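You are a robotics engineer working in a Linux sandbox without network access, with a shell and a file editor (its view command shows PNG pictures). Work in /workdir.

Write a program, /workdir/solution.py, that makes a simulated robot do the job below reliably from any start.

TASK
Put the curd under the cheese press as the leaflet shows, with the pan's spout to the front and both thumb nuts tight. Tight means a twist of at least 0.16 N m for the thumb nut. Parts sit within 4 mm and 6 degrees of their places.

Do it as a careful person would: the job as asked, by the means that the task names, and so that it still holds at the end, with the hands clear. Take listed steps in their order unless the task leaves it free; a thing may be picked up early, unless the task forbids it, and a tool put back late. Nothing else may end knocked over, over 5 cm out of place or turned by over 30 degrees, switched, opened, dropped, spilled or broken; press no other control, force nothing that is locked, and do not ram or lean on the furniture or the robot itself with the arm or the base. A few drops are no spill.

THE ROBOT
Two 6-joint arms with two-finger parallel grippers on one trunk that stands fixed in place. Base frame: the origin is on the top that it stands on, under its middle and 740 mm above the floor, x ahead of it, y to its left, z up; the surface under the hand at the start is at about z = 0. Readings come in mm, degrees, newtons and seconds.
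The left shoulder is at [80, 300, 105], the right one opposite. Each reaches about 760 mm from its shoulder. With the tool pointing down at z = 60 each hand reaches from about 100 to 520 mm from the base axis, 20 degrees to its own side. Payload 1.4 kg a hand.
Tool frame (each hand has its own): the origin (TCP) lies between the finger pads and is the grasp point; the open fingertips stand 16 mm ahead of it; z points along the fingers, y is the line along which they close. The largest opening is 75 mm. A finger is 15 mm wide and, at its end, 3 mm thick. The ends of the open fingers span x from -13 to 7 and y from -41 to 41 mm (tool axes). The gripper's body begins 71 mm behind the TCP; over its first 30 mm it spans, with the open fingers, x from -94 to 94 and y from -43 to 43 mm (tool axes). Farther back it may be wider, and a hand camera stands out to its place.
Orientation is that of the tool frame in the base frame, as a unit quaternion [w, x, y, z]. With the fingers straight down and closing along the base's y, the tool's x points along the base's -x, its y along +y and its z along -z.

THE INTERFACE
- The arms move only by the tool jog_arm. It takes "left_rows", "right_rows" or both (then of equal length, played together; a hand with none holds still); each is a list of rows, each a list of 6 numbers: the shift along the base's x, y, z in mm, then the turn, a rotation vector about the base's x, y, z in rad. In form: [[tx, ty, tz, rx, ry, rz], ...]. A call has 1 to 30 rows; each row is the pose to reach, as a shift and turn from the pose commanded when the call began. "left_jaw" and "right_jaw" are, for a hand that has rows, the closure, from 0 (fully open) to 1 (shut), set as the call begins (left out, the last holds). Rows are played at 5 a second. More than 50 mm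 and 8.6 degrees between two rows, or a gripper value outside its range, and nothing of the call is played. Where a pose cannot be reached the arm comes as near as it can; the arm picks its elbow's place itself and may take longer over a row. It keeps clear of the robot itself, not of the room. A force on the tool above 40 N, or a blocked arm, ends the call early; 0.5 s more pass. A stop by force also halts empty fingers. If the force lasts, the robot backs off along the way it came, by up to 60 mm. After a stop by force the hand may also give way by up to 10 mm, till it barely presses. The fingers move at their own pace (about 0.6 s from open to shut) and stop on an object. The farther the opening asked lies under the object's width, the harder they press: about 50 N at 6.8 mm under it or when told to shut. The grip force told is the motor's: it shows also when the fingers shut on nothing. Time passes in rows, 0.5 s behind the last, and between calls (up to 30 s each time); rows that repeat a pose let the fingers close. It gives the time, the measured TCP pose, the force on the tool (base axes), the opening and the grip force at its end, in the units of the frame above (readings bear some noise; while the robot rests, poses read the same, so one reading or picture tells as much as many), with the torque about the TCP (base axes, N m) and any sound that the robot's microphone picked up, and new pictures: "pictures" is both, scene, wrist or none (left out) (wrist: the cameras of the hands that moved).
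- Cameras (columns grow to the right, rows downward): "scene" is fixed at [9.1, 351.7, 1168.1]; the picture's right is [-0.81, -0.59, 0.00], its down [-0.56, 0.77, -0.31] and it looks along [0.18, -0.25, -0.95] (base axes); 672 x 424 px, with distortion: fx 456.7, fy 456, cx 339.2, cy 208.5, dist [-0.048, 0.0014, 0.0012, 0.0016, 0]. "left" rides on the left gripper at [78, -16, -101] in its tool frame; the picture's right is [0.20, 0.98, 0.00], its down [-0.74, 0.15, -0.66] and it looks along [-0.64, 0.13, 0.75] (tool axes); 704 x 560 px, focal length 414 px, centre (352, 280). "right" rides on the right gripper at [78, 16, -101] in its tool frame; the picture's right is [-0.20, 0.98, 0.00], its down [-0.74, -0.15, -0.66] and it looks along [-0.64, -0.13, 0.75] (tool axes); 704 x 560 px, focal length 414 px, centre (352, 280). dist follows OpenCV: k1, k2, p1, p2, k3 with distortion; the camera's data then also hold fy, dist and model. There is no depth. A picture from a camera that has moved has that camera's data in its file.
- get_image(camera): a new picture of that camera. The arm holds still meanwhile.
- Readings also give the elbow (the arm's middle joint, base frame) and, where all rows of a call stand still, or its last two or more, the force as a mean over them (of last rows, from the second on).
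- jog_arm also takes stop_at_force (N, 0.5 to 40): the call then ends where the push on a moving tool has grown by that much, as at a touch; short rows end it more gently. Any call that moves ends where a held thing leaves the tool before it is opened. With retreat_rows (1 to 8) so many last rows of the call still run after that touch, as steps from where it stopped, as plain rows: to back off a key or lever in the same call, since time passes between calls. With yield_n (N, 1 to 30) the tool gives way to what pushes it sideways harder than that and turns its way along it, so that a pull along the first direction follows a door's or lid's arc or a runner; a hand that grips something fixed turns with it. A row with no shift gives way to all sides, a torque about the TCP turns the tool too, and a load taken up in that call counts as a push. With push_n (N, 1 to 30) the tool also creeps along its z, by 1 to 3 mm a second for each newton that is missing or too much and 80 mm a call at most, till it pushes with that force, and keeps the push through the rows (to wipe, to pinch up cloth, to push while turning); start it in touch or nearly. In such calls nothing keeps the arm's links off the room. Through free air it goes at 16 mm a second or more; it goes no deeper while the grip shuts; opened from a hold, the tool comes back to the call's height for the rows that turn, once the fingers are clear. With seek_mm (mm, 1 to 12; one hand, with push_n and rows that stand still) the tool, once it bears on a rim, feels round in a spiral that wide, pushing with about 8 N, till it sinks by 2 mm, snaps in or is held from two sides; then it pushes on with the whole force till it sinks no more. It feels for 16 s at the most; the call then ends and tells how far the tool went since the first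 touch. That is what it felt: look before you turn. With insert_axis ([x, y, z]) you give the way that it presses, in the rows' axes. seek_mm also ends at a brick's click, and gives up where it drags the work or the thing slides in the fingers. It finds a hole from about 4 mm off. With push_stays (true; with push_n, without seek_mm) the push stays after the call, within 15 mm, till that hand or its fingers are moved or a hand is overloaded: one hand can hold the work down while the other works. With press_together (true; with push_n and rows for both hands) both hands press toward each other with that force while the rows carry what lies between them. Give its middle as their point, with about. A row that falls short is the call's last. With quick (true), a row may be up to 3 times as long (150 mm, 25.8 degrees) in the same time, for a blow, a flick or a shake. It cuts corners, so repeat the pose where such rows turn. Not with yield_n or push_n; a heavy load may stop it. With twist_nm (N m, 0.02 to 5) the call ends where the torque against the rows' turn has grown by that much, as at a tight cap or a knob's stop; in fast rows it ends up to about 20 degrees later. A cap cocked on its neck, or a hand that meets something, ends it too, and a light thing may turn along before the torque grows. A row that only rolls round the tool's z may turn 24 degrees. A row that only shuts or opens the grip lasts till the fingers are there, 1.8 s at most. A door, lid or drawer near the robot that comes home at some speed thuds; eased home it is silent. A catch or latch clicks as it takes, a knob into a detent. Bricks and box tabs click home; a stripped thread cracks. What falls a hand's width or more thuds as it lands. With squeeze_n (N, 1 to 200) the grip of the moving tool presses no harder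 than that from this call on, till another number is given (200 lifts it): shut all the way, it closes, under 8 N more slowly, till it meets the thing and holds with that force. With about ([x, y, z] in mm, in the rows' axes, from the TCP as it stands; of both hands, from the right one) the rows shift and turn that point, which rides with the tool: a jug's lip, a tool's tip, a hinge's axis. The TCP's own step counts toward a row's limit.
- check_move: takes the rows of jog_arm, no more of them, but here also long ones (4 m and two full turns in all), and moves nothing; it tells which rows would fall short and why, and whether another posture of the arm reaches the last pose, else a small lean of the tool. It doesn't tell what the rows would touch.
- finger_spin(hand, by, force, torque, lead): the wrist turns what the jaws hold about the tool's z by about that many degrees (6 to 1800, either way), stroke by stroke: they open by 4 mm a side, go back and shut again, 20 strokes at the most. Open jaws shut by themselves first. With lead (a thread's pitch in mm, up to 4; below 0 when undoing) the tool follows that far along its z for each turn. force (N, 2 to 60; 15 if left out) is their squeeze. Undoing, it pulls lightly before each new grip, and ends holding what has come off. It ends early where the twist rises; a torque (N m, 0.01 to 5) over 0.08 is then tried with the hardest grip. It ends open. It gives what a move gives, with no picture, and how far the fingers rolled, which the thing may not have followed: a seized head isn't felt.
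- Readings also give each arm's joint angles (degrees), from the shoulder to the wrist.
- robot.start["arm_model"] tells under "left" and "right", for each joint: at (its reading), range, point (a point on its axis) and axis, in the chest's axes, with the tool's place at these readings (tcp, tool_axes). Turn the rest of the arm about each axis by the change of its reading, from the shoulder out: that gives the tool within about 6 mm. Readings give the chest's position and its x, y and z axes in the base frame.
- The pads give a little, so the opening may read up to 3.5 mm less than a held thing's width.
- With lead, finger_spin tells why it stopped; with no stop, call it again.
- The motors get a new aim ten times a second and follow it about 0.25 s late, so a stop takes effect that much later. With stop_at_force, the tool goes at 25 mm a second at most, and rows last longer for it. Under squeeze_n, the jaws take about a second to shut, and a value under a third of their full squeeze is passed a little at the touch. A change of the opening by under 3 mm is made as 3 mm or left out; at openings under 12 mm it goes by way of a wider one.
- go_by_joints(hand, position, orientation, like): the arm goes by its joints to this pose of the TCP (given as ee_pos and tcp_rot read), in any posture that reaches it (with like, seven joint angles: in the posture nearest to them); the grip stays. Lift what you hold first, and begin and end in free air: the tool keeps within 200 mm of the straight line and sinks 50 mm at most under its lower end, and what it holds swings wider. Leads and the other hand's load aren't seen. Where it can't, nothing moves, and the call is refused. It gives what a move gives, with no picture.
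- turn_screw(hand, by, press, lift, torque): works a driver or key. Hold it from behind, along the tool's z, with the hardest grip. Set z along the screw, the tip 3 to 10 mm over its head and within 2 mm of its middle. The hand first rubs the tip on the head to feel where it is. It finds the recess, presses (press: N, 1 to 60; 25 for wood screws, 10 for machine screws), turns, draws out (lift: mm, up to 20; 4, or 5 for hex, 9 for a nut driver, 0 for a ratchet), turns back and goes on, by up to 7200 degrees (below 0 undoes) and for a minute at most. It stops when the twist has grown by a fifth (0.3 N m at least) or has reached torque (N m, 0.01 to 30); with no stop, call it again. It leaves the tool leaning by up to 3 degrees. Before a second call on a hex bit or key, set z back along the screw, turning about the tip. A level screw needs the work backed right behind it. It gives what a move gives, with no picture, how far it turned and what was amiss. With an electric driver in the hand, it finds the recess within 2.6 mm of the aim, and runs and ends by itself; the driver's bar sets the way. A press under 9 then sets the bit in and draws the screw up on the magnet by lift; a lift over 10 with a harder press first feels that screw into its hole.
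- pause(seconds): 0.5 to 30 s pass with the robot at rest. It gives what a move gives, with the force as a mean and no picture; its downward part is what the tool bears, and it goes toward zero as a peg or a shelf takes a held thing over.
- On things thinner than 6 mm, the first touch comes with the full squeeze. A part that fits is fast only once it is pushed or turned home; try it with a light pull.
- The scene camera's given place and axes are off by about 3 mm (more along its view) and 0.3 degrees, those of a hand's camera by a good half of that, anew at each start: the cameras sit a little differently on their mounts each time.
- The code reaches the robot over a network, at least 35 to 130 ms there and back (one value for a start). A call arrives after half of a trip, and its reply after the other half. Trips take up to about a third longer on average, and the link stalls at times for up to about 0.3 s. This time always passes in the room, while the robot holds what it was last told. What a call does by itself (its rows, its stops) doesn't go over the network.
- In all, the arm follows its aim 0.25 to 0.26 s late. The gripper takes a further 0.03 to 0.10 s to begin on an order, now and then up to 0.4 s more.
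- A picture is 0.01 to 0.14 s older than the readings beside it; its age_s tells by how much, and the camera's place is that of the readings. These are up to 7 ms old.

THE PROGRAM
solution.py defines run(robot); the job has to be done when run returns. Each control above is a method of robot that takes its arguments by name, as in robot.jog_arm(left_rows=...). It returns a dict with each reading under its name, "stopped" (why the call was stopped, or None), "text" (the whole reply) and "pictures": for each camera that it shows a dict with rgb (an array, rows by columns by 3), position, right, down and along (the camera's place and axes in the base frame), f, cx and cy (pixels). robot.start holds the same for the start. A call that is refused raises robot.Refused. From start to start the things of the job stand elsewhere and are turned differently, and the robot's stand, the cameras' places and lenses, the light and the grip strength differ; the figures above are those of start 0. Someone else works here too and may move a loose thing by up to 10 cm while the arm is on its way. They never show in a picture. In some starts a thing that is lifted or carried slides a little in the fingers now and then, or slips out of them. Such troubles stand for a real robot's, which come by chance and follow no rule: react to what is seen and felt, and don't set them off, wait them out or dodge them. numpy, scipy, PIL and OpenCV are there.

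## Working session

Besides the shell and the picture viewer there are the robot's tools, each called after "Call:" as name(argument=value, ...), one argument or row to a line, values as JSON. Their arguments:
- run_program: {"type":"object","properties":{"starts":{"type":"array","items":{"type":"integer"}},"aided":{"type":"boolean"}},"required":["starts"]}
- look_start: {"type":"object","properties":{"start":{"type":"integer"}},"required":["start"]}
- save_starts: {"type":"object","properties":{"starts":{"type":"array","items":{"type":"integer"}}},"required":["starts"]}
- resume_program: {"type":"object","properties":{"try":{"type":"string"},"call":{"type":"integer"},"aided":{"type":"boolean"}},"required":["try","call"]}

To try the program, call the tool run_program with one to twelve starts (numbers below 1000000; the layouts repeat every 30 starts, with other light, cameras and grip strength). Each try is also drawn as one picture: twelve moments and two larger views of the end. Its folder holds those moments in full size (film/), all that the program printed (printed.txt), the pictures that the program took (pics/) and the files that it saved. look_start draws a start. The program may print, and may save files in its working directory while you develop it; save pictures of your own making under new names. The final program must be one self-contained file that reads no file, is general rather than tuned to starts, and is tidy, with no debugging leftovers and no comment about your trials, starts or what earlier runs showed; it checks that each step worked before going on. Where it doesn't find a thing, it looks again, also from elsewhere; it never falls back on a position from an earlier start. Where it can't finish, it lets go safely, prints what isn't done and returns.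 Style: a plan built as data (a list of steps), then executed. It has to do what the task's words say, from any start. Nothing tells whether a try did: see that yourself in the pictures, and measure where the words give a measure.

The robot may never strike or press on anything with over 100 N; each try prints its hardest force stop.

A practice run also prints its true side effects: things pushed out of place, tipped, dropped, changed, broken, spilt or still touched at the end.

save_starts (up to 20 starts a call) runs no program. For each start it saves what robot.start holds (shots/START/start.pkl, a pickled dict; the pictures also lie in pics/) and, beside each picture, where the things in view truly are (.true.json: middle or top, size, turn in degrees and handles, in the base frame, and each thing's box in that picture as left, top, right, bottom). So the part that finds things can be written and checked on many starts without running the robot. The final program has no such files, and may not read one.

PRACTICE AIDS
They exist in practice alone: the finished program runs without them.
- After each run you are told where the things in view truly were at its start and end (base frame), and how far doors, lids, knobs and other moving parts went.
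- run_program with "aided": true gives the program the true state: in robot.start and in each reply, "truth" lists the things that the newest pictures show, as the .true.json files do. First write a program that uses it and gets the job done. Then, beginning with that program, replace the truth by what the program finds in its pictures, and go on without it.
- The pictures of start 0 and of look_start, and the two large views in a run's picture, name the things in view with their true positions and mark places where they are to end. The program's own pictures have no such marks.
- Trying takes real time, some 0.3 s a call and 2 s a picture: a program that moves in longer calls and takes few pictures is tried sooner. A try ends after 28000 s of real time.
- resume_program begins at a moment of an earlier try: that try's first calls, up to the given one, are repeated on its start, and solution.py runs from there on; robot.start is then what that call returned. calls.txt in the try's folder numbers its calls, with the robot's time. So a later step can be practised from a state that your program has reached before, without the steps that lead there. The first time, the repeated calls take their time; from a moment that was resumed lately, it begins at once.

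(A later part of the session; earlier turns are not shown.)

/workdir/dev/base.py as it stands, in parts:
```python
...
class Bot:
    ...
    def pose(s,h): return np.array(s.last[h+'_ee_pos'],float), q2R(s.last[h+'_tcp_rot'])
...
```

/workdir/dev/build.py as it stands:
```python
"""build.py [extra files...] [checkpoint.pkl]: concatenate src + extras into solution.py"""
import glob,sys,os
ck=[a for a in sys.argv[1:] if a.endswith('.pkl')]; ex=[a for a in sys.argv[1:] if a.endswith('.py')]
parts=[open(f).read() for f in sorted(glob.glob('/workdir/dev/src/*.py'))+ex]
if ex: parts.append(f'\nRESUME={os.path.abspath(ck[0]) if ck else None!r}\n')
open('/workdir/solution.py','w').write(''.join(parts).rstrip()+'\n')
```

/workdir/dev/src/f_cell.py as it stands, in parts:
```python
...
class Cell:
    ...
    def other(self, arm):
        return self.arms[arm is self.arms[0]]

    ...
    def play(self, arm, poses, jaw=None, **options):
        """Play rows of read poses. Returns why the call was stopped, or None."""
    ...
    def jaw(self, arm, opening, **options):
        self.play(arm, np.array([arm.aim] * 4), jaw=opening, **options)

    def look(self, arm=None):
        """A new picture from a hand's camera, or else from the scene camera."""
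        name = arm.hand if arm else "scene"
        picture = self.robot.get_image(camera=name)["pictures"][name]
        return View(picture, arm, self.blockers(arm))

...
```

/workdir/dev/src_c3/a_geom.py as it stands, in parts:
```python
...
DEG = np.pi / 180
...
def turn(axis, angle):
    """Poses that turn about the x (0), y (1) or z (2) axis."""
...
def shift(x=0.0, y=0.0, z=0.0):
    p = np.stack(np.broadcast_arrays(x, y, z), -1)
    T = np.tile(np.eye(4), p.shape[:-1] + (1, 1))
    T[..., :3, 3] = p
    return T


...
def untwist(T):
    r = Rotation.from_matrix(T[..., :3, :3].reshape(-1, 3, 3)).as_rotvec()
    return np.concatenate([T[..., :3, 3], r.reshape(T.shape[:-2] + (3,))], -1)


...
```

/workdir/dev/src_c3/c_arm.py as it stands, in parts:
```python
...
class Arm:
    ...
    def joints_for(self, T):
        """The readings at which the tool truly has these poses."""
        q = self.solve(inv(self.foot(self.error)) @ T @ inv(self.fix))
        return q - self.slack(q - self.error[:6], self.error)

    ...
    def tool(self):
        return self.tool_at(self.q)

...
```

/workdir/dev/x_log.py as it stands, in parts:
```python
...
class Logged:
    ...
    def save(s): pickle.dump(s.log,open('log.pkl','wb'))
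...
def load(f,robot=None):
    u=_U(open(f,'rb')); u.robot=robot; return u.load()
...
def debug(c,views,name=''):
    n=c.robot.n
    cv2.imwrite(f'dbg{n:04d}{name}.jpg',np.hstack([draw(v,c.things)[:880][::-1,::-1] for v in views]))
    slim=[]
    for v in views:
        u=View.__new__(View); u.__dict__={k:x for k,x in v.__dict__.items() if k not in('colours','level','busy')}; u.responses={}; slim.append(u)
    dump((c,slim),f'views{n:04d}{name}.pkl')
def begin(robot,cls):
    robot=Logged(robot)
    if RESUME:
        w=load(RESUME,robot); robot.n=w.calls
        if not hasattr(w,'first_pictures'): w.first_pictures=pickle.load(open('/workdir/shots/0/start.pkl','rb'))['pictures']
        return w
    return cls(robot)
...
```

Call:
resume_program(
  try="022_start0",
  call=359,
)

```text
start 0: the program ran to its end; ended at 887 s after 46 calls; force stops 0; side effects: press nut2 is still touched; picture: runs/023_start0/film.png
truly, at the start (base frame, mm): whey pan middle [357.0, 241.0, 10.0], turned -58.0 degrees; curd mould middle [451.0, -131.0, 41.0], turned -114.0 degrees; wooden follower middle [467.0, -289.0, 32.0], turned 40.0 degrees; cross bar middle [406.0, 459.0, 10.0], turned 156.0 degrees; coil spring middle [155.0, -105.0, 15.0], turned -171.0 degrees; coil spring middle [262.0, -212.0, 15.0], turned -6.0 degrees; thumb nut middle [213.0, 364.0, 7.0], turned 73.0 degrees; thumb nut middle [338.0, 365.0, 7.0], turned 90.0 degrees; leaflet middle [642.0, 8.0, 133.0], turned -87.0 degrees
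truly, at the end (base frame, mm): whey pan middle [281.0, -19.0, 32.0], turned -90.0 degrees; curd mould middle [293.0, -19.0, 67.0], turned -68.0 degrees; wooden follower middle [294.0, -20.0, 113.0], turned 116.0 degrees; cross bar middle [295.0, -20.0, 141.0], turned 90.0 degrees; coil spring middle [295.0, -115.0, 166.0], turned -149.0 degrees; coil spring middle [295.0, 75.0, 166.0], turned 10.0 degrees; thumb nut middle [213.0, 364.0, 7.0], turned 73.0 degrees; thumb nut middle [295.0, 75.0, 189.0], turned 82.0 degrees; leaflet middle [642.0, 8.0, 133.0], turned -87.0 degrees
34  -0.01   0.43 -56.17] [ 0.5 -0.9  0.4] [0.19 0.23 0.05] 28.7  
2 [ -1.96  -0.46   1.18  -0.12   0.85 -56.55] [-2.4  0.6 -0.7] [-0.06  0.03 -0.01] 28.7  
3 [ -2.03  -0.06   1.06  -0.07   1.03 -56.63] [-2.3  0.8 -0.2] [ 0.03 -0.05  0.11] 28.2  
4 [ -2.27   0.14   0.95  -0.23   1.04 -56.67] [-2.2  0.6  0.5] [ 0.04 -0.06  0.04] 28.1  
== nut z 5 186.3 {'mould': 0.0, 'bar': 0.89, 'follower': 0.0, 'pan': 0.0, 'spring': 0.72, 'nut': 0.89, 'press': 0.85} [np.float64(25.5), np.float64(130.5), np.float64(82.3), np.float64(21.5), np.float64(150.0), np.float64(151.4)]
5 [ -0.86  -0.75   1.94  -0.04   0.65 -56.72] [-1.3  0.3 -1. ] [-0.07 -0.1   0.1 ] 28.6  
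6 [ -1.55  -0.16   1.91   0.05   0.94 -56.03] [1.1 0.4 0.4] [0.17 0.23 0.05] 28.7  
7 [ -1.26  -1.14   1.81   0.12   0.77 -56.34] [-1.9  1.2 -0.2] [-0.08 -0.05  0.07] 28.6  
8 [ -1.56   0.07   1.59   0.12   1.01 -56.52] [-1.7  2.   0.8] [-0.04 -0.04  0.04] 28.1  
9 [ -2.2    0.79   1.39   0.12   1.01 -56.52] [-1.3  1.8  1.1] [-0.04  0.02  0.02] 28.2  
== nut z 10 184.4 {'mould': 0.0, 'bar': 0.87, 'follower': 0.0, 'pan': 0.0, 'spring': 0.71, 'nut': 0.89, 'press': 0.88} [np.float64(25.5), np.float64(130.5), np.float64(82.3), np.float64(21.5), np.float64(150.0), np.float64(151.4)]
10 [ -1.55   0.21   1.59   0.01   0.97 -56.1 ] [ 0.1 -1.5  0.5] [0.06 0.17 0.08] 28.7  
11 [ -1.28  -0.42   1.4    0.05   0.78 -56.34] [-1.4  0.6 -0.1] [0.09 0.18 0.04] 28.7  
12 [ -1.82  -0.05   1.88   0.17   0.95 -56.06] [-0.7  1.1  0.5] [-0.05  0.11  0.05] 28.2  
13 [ -1.92   0.33   1.49   0.19   0.84 -56.47] [ 0.6 -0.1  0. ] [0.2  0.17 0.05] 28.1  
14 [ -1.28  -0.12   1.86  -0.02   0.97 -56.61] [-2.5  0.8 -0.1] [-0.15 -0.21  0.06] 28.6  
== nut z 15 182.58 {'mould': 0.0, 'bar': 0.87, 'follower': 0.0, 'pan': 0.32, 'spring': 0.73, 'nut': 0.91, 'press': 0.85} [np.float64(25.5), np.float64(130.6), np.float64(82.3), np.float64(21.5), np.float64(150.0), np.float64(151.4)]
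15 [ -1.82  -0.16   1.38   0.18   0.67 -56.16] [-0.8  1.7  0. ] [-0.02  0.13  0.06] 28.7  
16 [ -1.67   0.07   1.28   0.14   0.59 -56.33] [-0.3 -0.6  1.4] [ 0.1  -0.06  0.04] 28.7  
17 [ -2.11   0.25   1.85  -0.21   0.88 -55.93] [-1.6  1.5  0.6] [ 0.03 -0.18  0.24] 28.1  
18 [-0.7  -0.06  1.82 -0.75 -0.01 44.77] [ 0.1 -0.1  0.1] [ 0.04  0.   -0.16] 28.6 ['stopped in row 6 (left hand): the torque grew by the amount asked; the commanded pose is now the measured one'] stopped in row 6 (left hand): the torque grew by the amount asked; the commanded pose is now the measured one
```

```bash
cd /workdir/runs; cat $(ls -d 0*|tail -1)/printed.txt | head -c 7000
```

```text
== nut z 0 188.38 {'mould': 0.0, 'bar': 0.9, 'follower': 0.0, 'pan': 0.0, 'spring': 0.65, 'nut': 0.88, 'press': 0.88} [np.float64(25.5), np.float64(130.6), np.float64(82.3), np.float64(21.5), np.float64(150.0), np.float64(151.4)]
0 [ -1.45  -0.54   1.28  -0.16   0.96 -56.65] [-1.5  0.4  0.1] [-0.07 -0.03  0.07] 28.4  
1 [ -1.8   -0.02   2.34  -0.01   0.43 -56.17] [ 0.5 -0.9  0.4] [0.19 0.23 0.05] 28.7  
2 [ -1.96  -0.46   1.18  -0.12   0.85 -56.55] [-2.4  0.6 -0.7] [-0.06  0.03 -0.01] 28.7  
3 [ -2.03  -0.06   1.06  -0.07   1.03 -56.63] [-2.3  0.8 -0.2] [ 0.03 -0.05  0.11] 28.2  
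4 [ -2.27   0.14   0.95  -0.23   1.04 -56.67] [-2.2  0.6  0.5] [ 0.04 -0.06  0.04] 28.1  
== nut z 5 186.3 {'mould': 0.0, 'bar': 0.89, 'follower': 0.0, 'pan': 0.0, 'spring': 0.72, 'nut': 0.89, 'press': 0.85} [np.float64(25.5), np.float64(130.5), np.float64(82.3), np.float64(21.5), np.float64(150.0), np.float64(151.4)]
5 [ -0.86  -0.75   1.94  -0.04   0.65 -56.72] [-1.3  0.3 -1. ] [-0.07 -0.1   0.1 ] 28.6  
6 [ -1.55  -0.16   1.91   0.05   0.94 -56.03] [1.1 0.4 0.4] [0.17 0.23 0.05] 28.7  
7 [ -1.26  -1.14   1.81   0.12   0.77 -56.34] [-1.9  1.2 -0.2] [-0.08 -0.05  0.07] 28.6  
8 [ -1.56   0.07   1.59   0.12   1.01 -56.52] [-1.7  2.   0.8] [-0.04 -0.04  0.04] 28.1  
9 [ -2.2    0.79   1.39   0.12   1.01 -56.52] [-1.3  1.8  1.1] [-0.04  0.02  0.02] 28.2  
== nut z 10 184.4 {'mould': 0.0, 'bar': 0.87, 'follower': 0.0, 'pan': 0.0, 'spring': 0.71, 'nut': 0.89, 'press': 0.88} [np.float64(25.5), np.float64(130.5), np.float64(82.3), np.float64(21.5), np.float64(150.0), np.float64(151.4)]
10 [ -1.55   0.21   1.59   0.01   0.97 -56.1 ] [ 0.1 -1.5  0.5] [0.06 0.17 0.08] 28.7  
11 [ -1.28  -0.42   1.4    0.05   0.78 -56.34] [-1.4  0.6 -0.1] [0.09 0.18 0.04] 28.7  
12 [ -1.82  -0.05   1.88   0.17   0.95 -56.06] [-0.7  1.1  0.5] [-0.05  0.11  0.05] 28.2  
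13 [ -1.92   0.33   1.49   0.19   0.84 -56.47] [ 0.6 -0.1  0. ] [0.2  0.17 0.05] 28.1  
14 [ -1.28  -0.12   1.86  -0.02   0.97 -56.61] [-2.5  0.8 -0.1] [-0.15 -0.21  0.06] 28.6  
== nut z 15 182.58 {'mould': 0.0, 'bar': 0.87, 'follower': 0.0, 'pan': 0.32, 'spring': 0.73, 'nut': 0.91, 'press': 0.85} [np.float64(25.5), np.float64(130.6), np.float64(82.3), np.float64(21.5), np.float64(150.0), np.float64(151.4)]
15 [ -1.82  -0.16   1.38   0.18   0.67 -56.16] [-0.8  1.7  0. ] [-0.02  0.13  0.06] 28.7  
16 [ -1.67   0.07   1.28   0.14   0.59 -56.33] [-0.3 -0.6  1.4] [ 0.1  -0.06  0.04] 28.7  
17 [ -2.11   0.25   1.85  -0.21   0.88 -55.93] [-1.6  1.5  0.6] [ 0.03 -0.18  0.24] 28.1  
18 [-0.7  -0.06  1.82 -0.75 -0.01 44.77] [ 0.1 -0.1  0.1] [ 0.04  0.   -0.16] 28.6 ['stopped in row 6 (left hand): the torque grew by the amount asked; the commanded pose is now the measured one'] stopped in row 6 (left hand): the torque grew by the amount asked; the commanded pose is now the measured one
```

```bash
cd /workdir/dev; ls ../runs/023_start0/ck*; cat > x_exp.py <<'E'

def run(robot):
    w=begin(robot,Worker)
    try:
        arm=w.arms[0]; part=[t for t in w.things if t.kind=='nut' and t.pose[2,3]>100][0]; mouth=w.mouth; h=w.other(arm)
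        grasp=inv(load('/workdir/runs/022_start0/ck0359_turned.pkl').arms[0].load.pose)
        def say(n):
            o=w.robot.log[-1][2]; extra=[l for l in o['text'].split('\n') if not l.startswith(('left','right','chest','time'))]
            print(n,untwist(inv(part.pose)@arm.tool@inv(grasp))/U,arm.force,arm.torque,arm.opening,extra or '')
        yaws=np.linspace(w.lo,w.hi,17)
        for k in range(15,20):
            aims=w.aims(arm,arm.joints_for(part.pose@turn(2,yaws)@grasp))
            if k>15: w.play(arm,np.concatenate([aims[:1],aims,aims[-1:]]),jaw=42)
            if k<17: w.play(arm,np.concatenate([aims[-1:]]*2+[aims[::-1]]),jaw=0); say(k)
            else:
                w.jaw(arm,0); say('shut')
                for i,a in enumerate(aims[::-1][1:]):
                    w.play(arm,np.array([a]*4)); say(round(yaws[::-1][i+1]/DEG,1))
                debug(w,[w.look(arm)],'nut')
            part.pose=part.pose@shift(z=-1.25*(w.hi-w.lo)/2/np.pi)
    finally: w.robot.save()
E
python build.py x_log.py x_exp.py $(ls ../runs/023_start0/ck*|tail -1)
```

```text
../runs/023_start0/ck0362_stroke.pkl
../runs/023_start0/ck0374_stroke.pkl
../runs/023_start0/ck0386_stroke.pkl
../runs/023_start0/ck0398_stroke.pkl
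```

Call:
resume_program(
  try="023_start0",
  call=398,
)

```text
start 0: the program ran to its end; ended at 956 s after 60 calls; force stops 0; side effects: press nut2 is still touched; picture: runs/024_start0/film.png
truly, at the start (base frame, mm): whey pan middle [357.0, 241.0, 10.0], turned -58.0 degrees; curd mould middle [451.0, -131.0, 41.0], turned -114.0 degrees; wooden follower middle [467.0, -289.0, 32.0], turned 40.0 degrees; cross bar middle [406.0, 459.0, 10.0], turned 156.0 degrees; coil spring middle [155.0, -105.0, 15.0], turned -171.0 degrees; coil spring middle [262.0, -212.0, 15.0], turned -6.0 degrees; thumb nut middle [213.0, 364.0, 7.0], turned 73.0 degrees; thumb nut middle [338.0, 365.0, 7.0], turned 90.0 degrees; leaflet middle [642.0, 8.0, 133.0], turned -87.0 degrees
truly, at the end (base frame, mm): whey pan middle [281.0, -19.0, 32.0], turned -90.0 degrees; curd mould middle [293.0, -19.0, 67.0], turned -68.0 degrees; wooden follower middle [294.0, -20.0, 113.0], turned 116.0 degrees; cross bar middle [295.0, -20.0, 141.0], turned 90.0 degrees; coil spring middle [295.0, -115.0, 166.0], turned -149.0 degrees; coil spring middle [295.0, 75.0, 166.0], turned 10.0 degrees; thumb nut middle [213.0, 364.0, 7.0], turned 73.0 degrees; thumb nut middle [295.0, 75.0, 189.0], turned 82.0 degrees; leaflet middle [642.0, 8.0, 133.0], turned -87.0 degrees
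-0.02  0.03  0.19] 28.1 
14.3 [ 0.95  0.22  0.4  -0.46 -0.25 18.23] [ 0.1 -1.6  1.1] [0.07 0.05 0.56] 28.2 
7.1 [ 1.92  0.49  0.28 -0.6  -0.27 10.23] [ 0.9 -1.8  1. ] [ 0.04 -0.02  0.42] 28.7 
0.0 [ 1.45 -0.12  0.24 -0.44  0.    1.8 ] [ 0.7 -0.8 -0.5] [0.08 0.02 0.22] 28.7 
-7.1 [ 0.83 -0.36  0.22 -0.17  0.06 -5.32] [ 0.2 -0.6  0.9] [ 0.   -0.05  0.14] 28.2 
-14.3 [ -0.53  -0.5    0.26  -0.81   0.32 -10.68] [-2.  -1.5 -0.1] [ 0.03 -0.16  0.51] 28.2 
-21.4 [ -0.89  -0.67   0.69  -0.82   0.76 -18.25] [-2.  -0.5  0.3] [ 0.05 -0.04  0.47] 28.7 
-28.5 [ -0.69  -0.76   0.67  -0.6    0.7  -26.08] [-0.8 -0.9  1.1] [0.01 0.03 0.24] 28.7 
-35.6 [ -0.07  -1.19   0.74  -0.09   0.63 -34.25] [-0.7  0.2  0.5] [-0.05  0.06  0.1 ] 28.2 
-42.8 [ -1.24  -1.24   0.57  -0.81   0.8  -40.08] [-2.1 -1.1 -0.3] [ 0.05 -0.21  0.42] 28.1 
-49.9 [ -2.27  -0.55   0.92  -0.87   0.88 -46.72] [-1.2 -1.5  0.4] [0.06 0.05 0.41] 28.6 
-57.0 [ -2.19  -0.36   0.92  -0.47   1.04 -54.66] [-0.3  0.   0.5] [ 0.03 -0.01  0.27] 28.7 
shut [-0.24 -0.2   1.28 -0.36  0.21 56.9 ] [0.3 0.8 0.1] [-0.01 -0.01  0.  ] 28.4 
49.9 [-0.17  0.84  0.89 -0.18 -0.46 51.88] [ 0.  -1.1  0.7] [0.09 0.06 0.25] 28.1 
42.8 [ 0.02 -0.5   1.18 -0.68  0.07 46.11] [-0.9 -2.   1. ] [0.06 0.08 0.55] 28.4 
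35.6 [ 0.79  0.74  0.98 -0.53 -0.13 38.46] [-0.9 -0.3  0. ] [0.   0.02 0.4 ] 28.7 
28.5 [ 0.26  0.26  0.65 -0.13  0.13 30.33] [-0.4  0.3  0.8] [-0.08  0.    0.19] 28.6 
21.4 [ 0.22  0.04  0.6  -0.15  0.3  23.5 ] [ 0.  -0.9  0.8] [-0.02 -0.04  0.22] 28.1 
14.3 [ 1.28  0.91  0.67 -0.79  0.04 17.61] [-0.9 -2.8  1.7] [ 0.3  -0.13  0.62] 28.2 
7.1 [ 1.25  0.19  0.62 -0.62  0.32 10.21] [-0.9 -0.6 -0.6] [0.   0.01 0.42] 28.7 
0.0 [ 1.23  0.12  0.59 -0.61  0.51  1.99] [-0.1 -0.3 -0.6] [-0.03  0.    0.22] 28.7 
-7.1 [ 0.85 -0.29  0.38 -0.52  0.38 -5.45] [ 0.1 -1.6  0.2] [ 0.04 -0.07  0.17] 28.2 
-14.3 [  0.45  -0.99   0.63  -0.86   0.42 -10.79] [-1.  -1.8 -0.5] [ 0.08 -0.05  0.45] 28.2 
-21.4 [ -0.01  -0.49   0.51  -0.93   0.5  -18.24] [-0.6 -0.8  0.2] [ 0.02 -0.06  0.42] 28.7 
-28.5 [ -0.56  -0.66   0.75  -0.67   0.89 -26.36] [-1.1  0.4 -0.4] [ 0.04 -0.09  0.26] 28.7 
-35.6 [  0.32  -1.     0.75  -0.24   0.51 -34.38] [-0.8  0.  -1.2] [ 0.06 -0.05  0.12] 28.2 
-42.8 [ -0.68  -0.97   0.95  -0.49   0.85 -39.67] [-1.9 -0.1  0.2] [ 0.01 -0.13  0.47] 28.1 
-49.9 [ -1.96  -0.61   1.17  -0.82   1.22 -46.8 ] [-1.3 -1.6  0.2] [ 0.08 -0.04  0.39] 28.6 
-57.0 [ -1.54  -0.59   1.19  -0.62   1.14 -55.04] [-2.  -0.4  0. ] [ 0.05 -0.07  0.25] 28.7
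```

```bash
cd /workdir/runs; cat $(ls -d 0*|tail -1)/printed.txt | head -c 3500
```

```text
15 [ -1.59  -0.18   1.43   0.2    1.02 -56.08] [-1.8  0.8 -0.6] [0.02 0.21 0.05] 28.7 
16 [ -1.66  -1.01   1.44   0.13   0.84 -56.52] [-0.7  1.4  0.4] [-0.08  0.07  0.09] 28.6 
shut [-0.49 -1.66  1.79 -0.29  0.12 56.9 ] [-0.7 -0.2 -0.1] [-0.01 -0.01 -0.03] 28.2 
49.9 [-1.02 -0.86  1.96  0.22  0.32 50.79] [-0.8 -0.5  0.7] [-0.01  0.02 -0.01] 28.1 
42.8 [-1.42 -0.78  1.71  0.05  0.6  43.38] [0.6 0.7 0.8] [-0.19 -0.08 -0.03] 28.1 
35.6 [-1.36 -1.22  1.67 -0.09  0.6  36.05] [-0.7  0.1  2.5] [-0.17 -0.05 -0.04] 28.1 
28.5 [-1.64 -0.83  1.54  0.05  0.68 29.03] [-0.4 -1.1  0.5] [-0.04  0.03  0.03] 28.1 
21.4 [-1.51 -0.6   1.39 -0.08  0.85 22.05] [ 0.1 -1.2  0.9] [-0.02  0.05  0.04] 28.1 
14.3 [-1.9  -0.9   1.36 -0.03  0.84 14.86] [ 0.3 -1.1 -0.4] [0.1  0.05 0.01] 28.1 
7.1 [-1.83 -0.73  1.43  0.1   0.9   7.63] [ 0.6 -0.2  0.3] [0.05 0.04 0.  ] 28.1 
0.0 [-1.99 -0.6   1.3  -0.14  0.95  0.39] [-1.1  0.4 -0.1] [ 0.07 -0.03  0.02] 28.1 
-7.1 [-2.23 -0.49  1.39 -0.01  0.85 -6.83] [-0.8 -0.1  0. ] [ 0.22 -0.09 -0.01] 28.1 
-14.3 [ -2.2   -0.65   1.38   0.13   0.6  -13.44] [0.1 0.9 0.1] [ 0.03  0.04 -0.03] 28.1 
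-21.4 [ -2.3   -0.79   1.13   0.19   0.78 -20.64] [-1.5  1.7 -0.1] [-0.13  0.04  0.  ] 28.1 
-28.5 [ -2.24  -0.36   1.32   0.12   0.61 -27.77] [-0.7 -0.2 -0.3] [ 0.09 -0.01  0.04] 28.1 
-35.6 [ -2.23  -0.41   1.44   0.15   0.97 -34.96] [-0.7  1.3  0.9] [-0.11  0.05  0.  ] 28.1 
-42.8 [ -2.25  -0.53   1.38   0.15   0.96 -41.85] [-0.3  0.2  1.1] [ 0.   -0.01  0.03] 28.1 
-49.9 [ -2.11  -0.75   1.48   0.17   1.18 -48.72] [ 0.6  1.3 -0.2] [ 0.02 -0.05  0.02] 28.1 
-57.0 [ -2.27   0.14   1.52   0.14   1.13 -55.51] [-0.5 -0.2 -0.7] [ 0.03 -0.03  0.13] 28.1 
shut [-0.25 -0.52  0.89 -0.25  0.15 57.15] [ 0.  -0.8  0.2] [-0.04  0.    0.04] 28.6 
49.9 [-0.5  -0.4   1.04 -0.14  0.19 51.64] [ 0.1 -0.1  1.2] [-0.03  0.05  0.25] 28.6 
42.8 [-0.58 -0.41  0.92 -0.43 -0.07 45.31] [ 0.1 -1.8  2.2] [0.34 0.04 0.43] 28.6 
35.6 [ 0.54  0.7   0.7  -0.46 -0.22 38.46] [ 0.1 -0.8 -0.1] [0.05 0.02 0.36] 28.7 
28.5 [ 0.67  0.56  0.67 -0.07 -0.1  30.67] [ 0.9 -1.   0.4] [0.   0.04 0.18] 28.6 
21.4 [ 0.07  0.09  0.23 -0.07  0.03 23.46] [ 0.4 -0.5 -0.2] [-0.02  0.03  0.19] 28.1 
14.3 [ 0.95  0.22  0.4  -0.46 -0.25 18.23] [ 0.1 -1.6  1.1] [0.07 0.05 0.56] 28.2 
7.1 [ 1.92  0.49  0.28 -0.6  -0.27 10.23] [ 0.9 -1.8  1. ] [ 0.04 -0.02  0.42] 28.7 
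0.0 [ 1.45 -0.12  0.24 -0.44  0.    1.8 ] [ 0.7 -0.8 -0.5] [0.08 0.02 0.22] 28.7 
-7.1 [ 0.83 -0.36  0.22 -0.17  0.06 -5.32] [ 0.2 -0.6  0.9] [ 0.   -0.05  0.14] 28.2 
-14.3 [ -0.53  -0.5    0.26  -0.81   0.32 -10.68] [-2.  -1.5 -0.1] [ 0.03 -0.16  0.51] 28.2 
-21.4 [ -0.89  -0.67   0.69  -0.82   0.76 -18.25] [-2.  -0.5  0.3] [ 0.05 -0.04  0.47] 28.7 
-28.5 [ -0.69  -0.76   0.67  -0.6    0.7  -26.08] [-0.8 -0.9  1.1] [0.01 0.03 0.24] 28.7 
-35.6 [ -0.07  -1.19   0.74  -0.09   0.63 -34.25] [-0.7  0.2  0.5] [-0.05  0.06  0.1 ] 28.2 
-42.8 [ -1.24  -1.24   0.57  -0.81   0.8  -40.08] [-2.1 -1.1 -0.3] [ 0.05 -0.21  0.42] 28.1 
-49.9 [ -2.27  -0.55   0.92  -0.87   0.88 -46.72] [-1.2 -1.5  0.4] [0.06 0.05 0.41] 28.6 
-57.0 [ -2.19  -0.36   0.92  -0.47   1.04 -54.66] [-0.3  0.   0.5] [ 0.03 -0.01  0.27] 28.7 
shut [-0.24 -0.2   1.28 -0.36  0.21 56.9 ] [0.3 0.8 0.1] [-0.01 -0.01  0.  ] 28.4 
49.9 [-0.17  0.84  0.89 -0.18 -0.46 51.88] [ 0.  -1.1  0.7] [0.09 0.06 0.25] 28.1 
42.8 [ 0.02 -0.5   1.18 -0.68  0.07 46.11] [-0.9 -2.   1. ] [0.06 0.08 0.55] 28.4 
35.6 [ 0.79  0.74  0.98 -0.53 -0.13 38.46] [-0.9 -0.3  0. ] [0.   0.02 0.4 ] 28.7 
28.5 [
```

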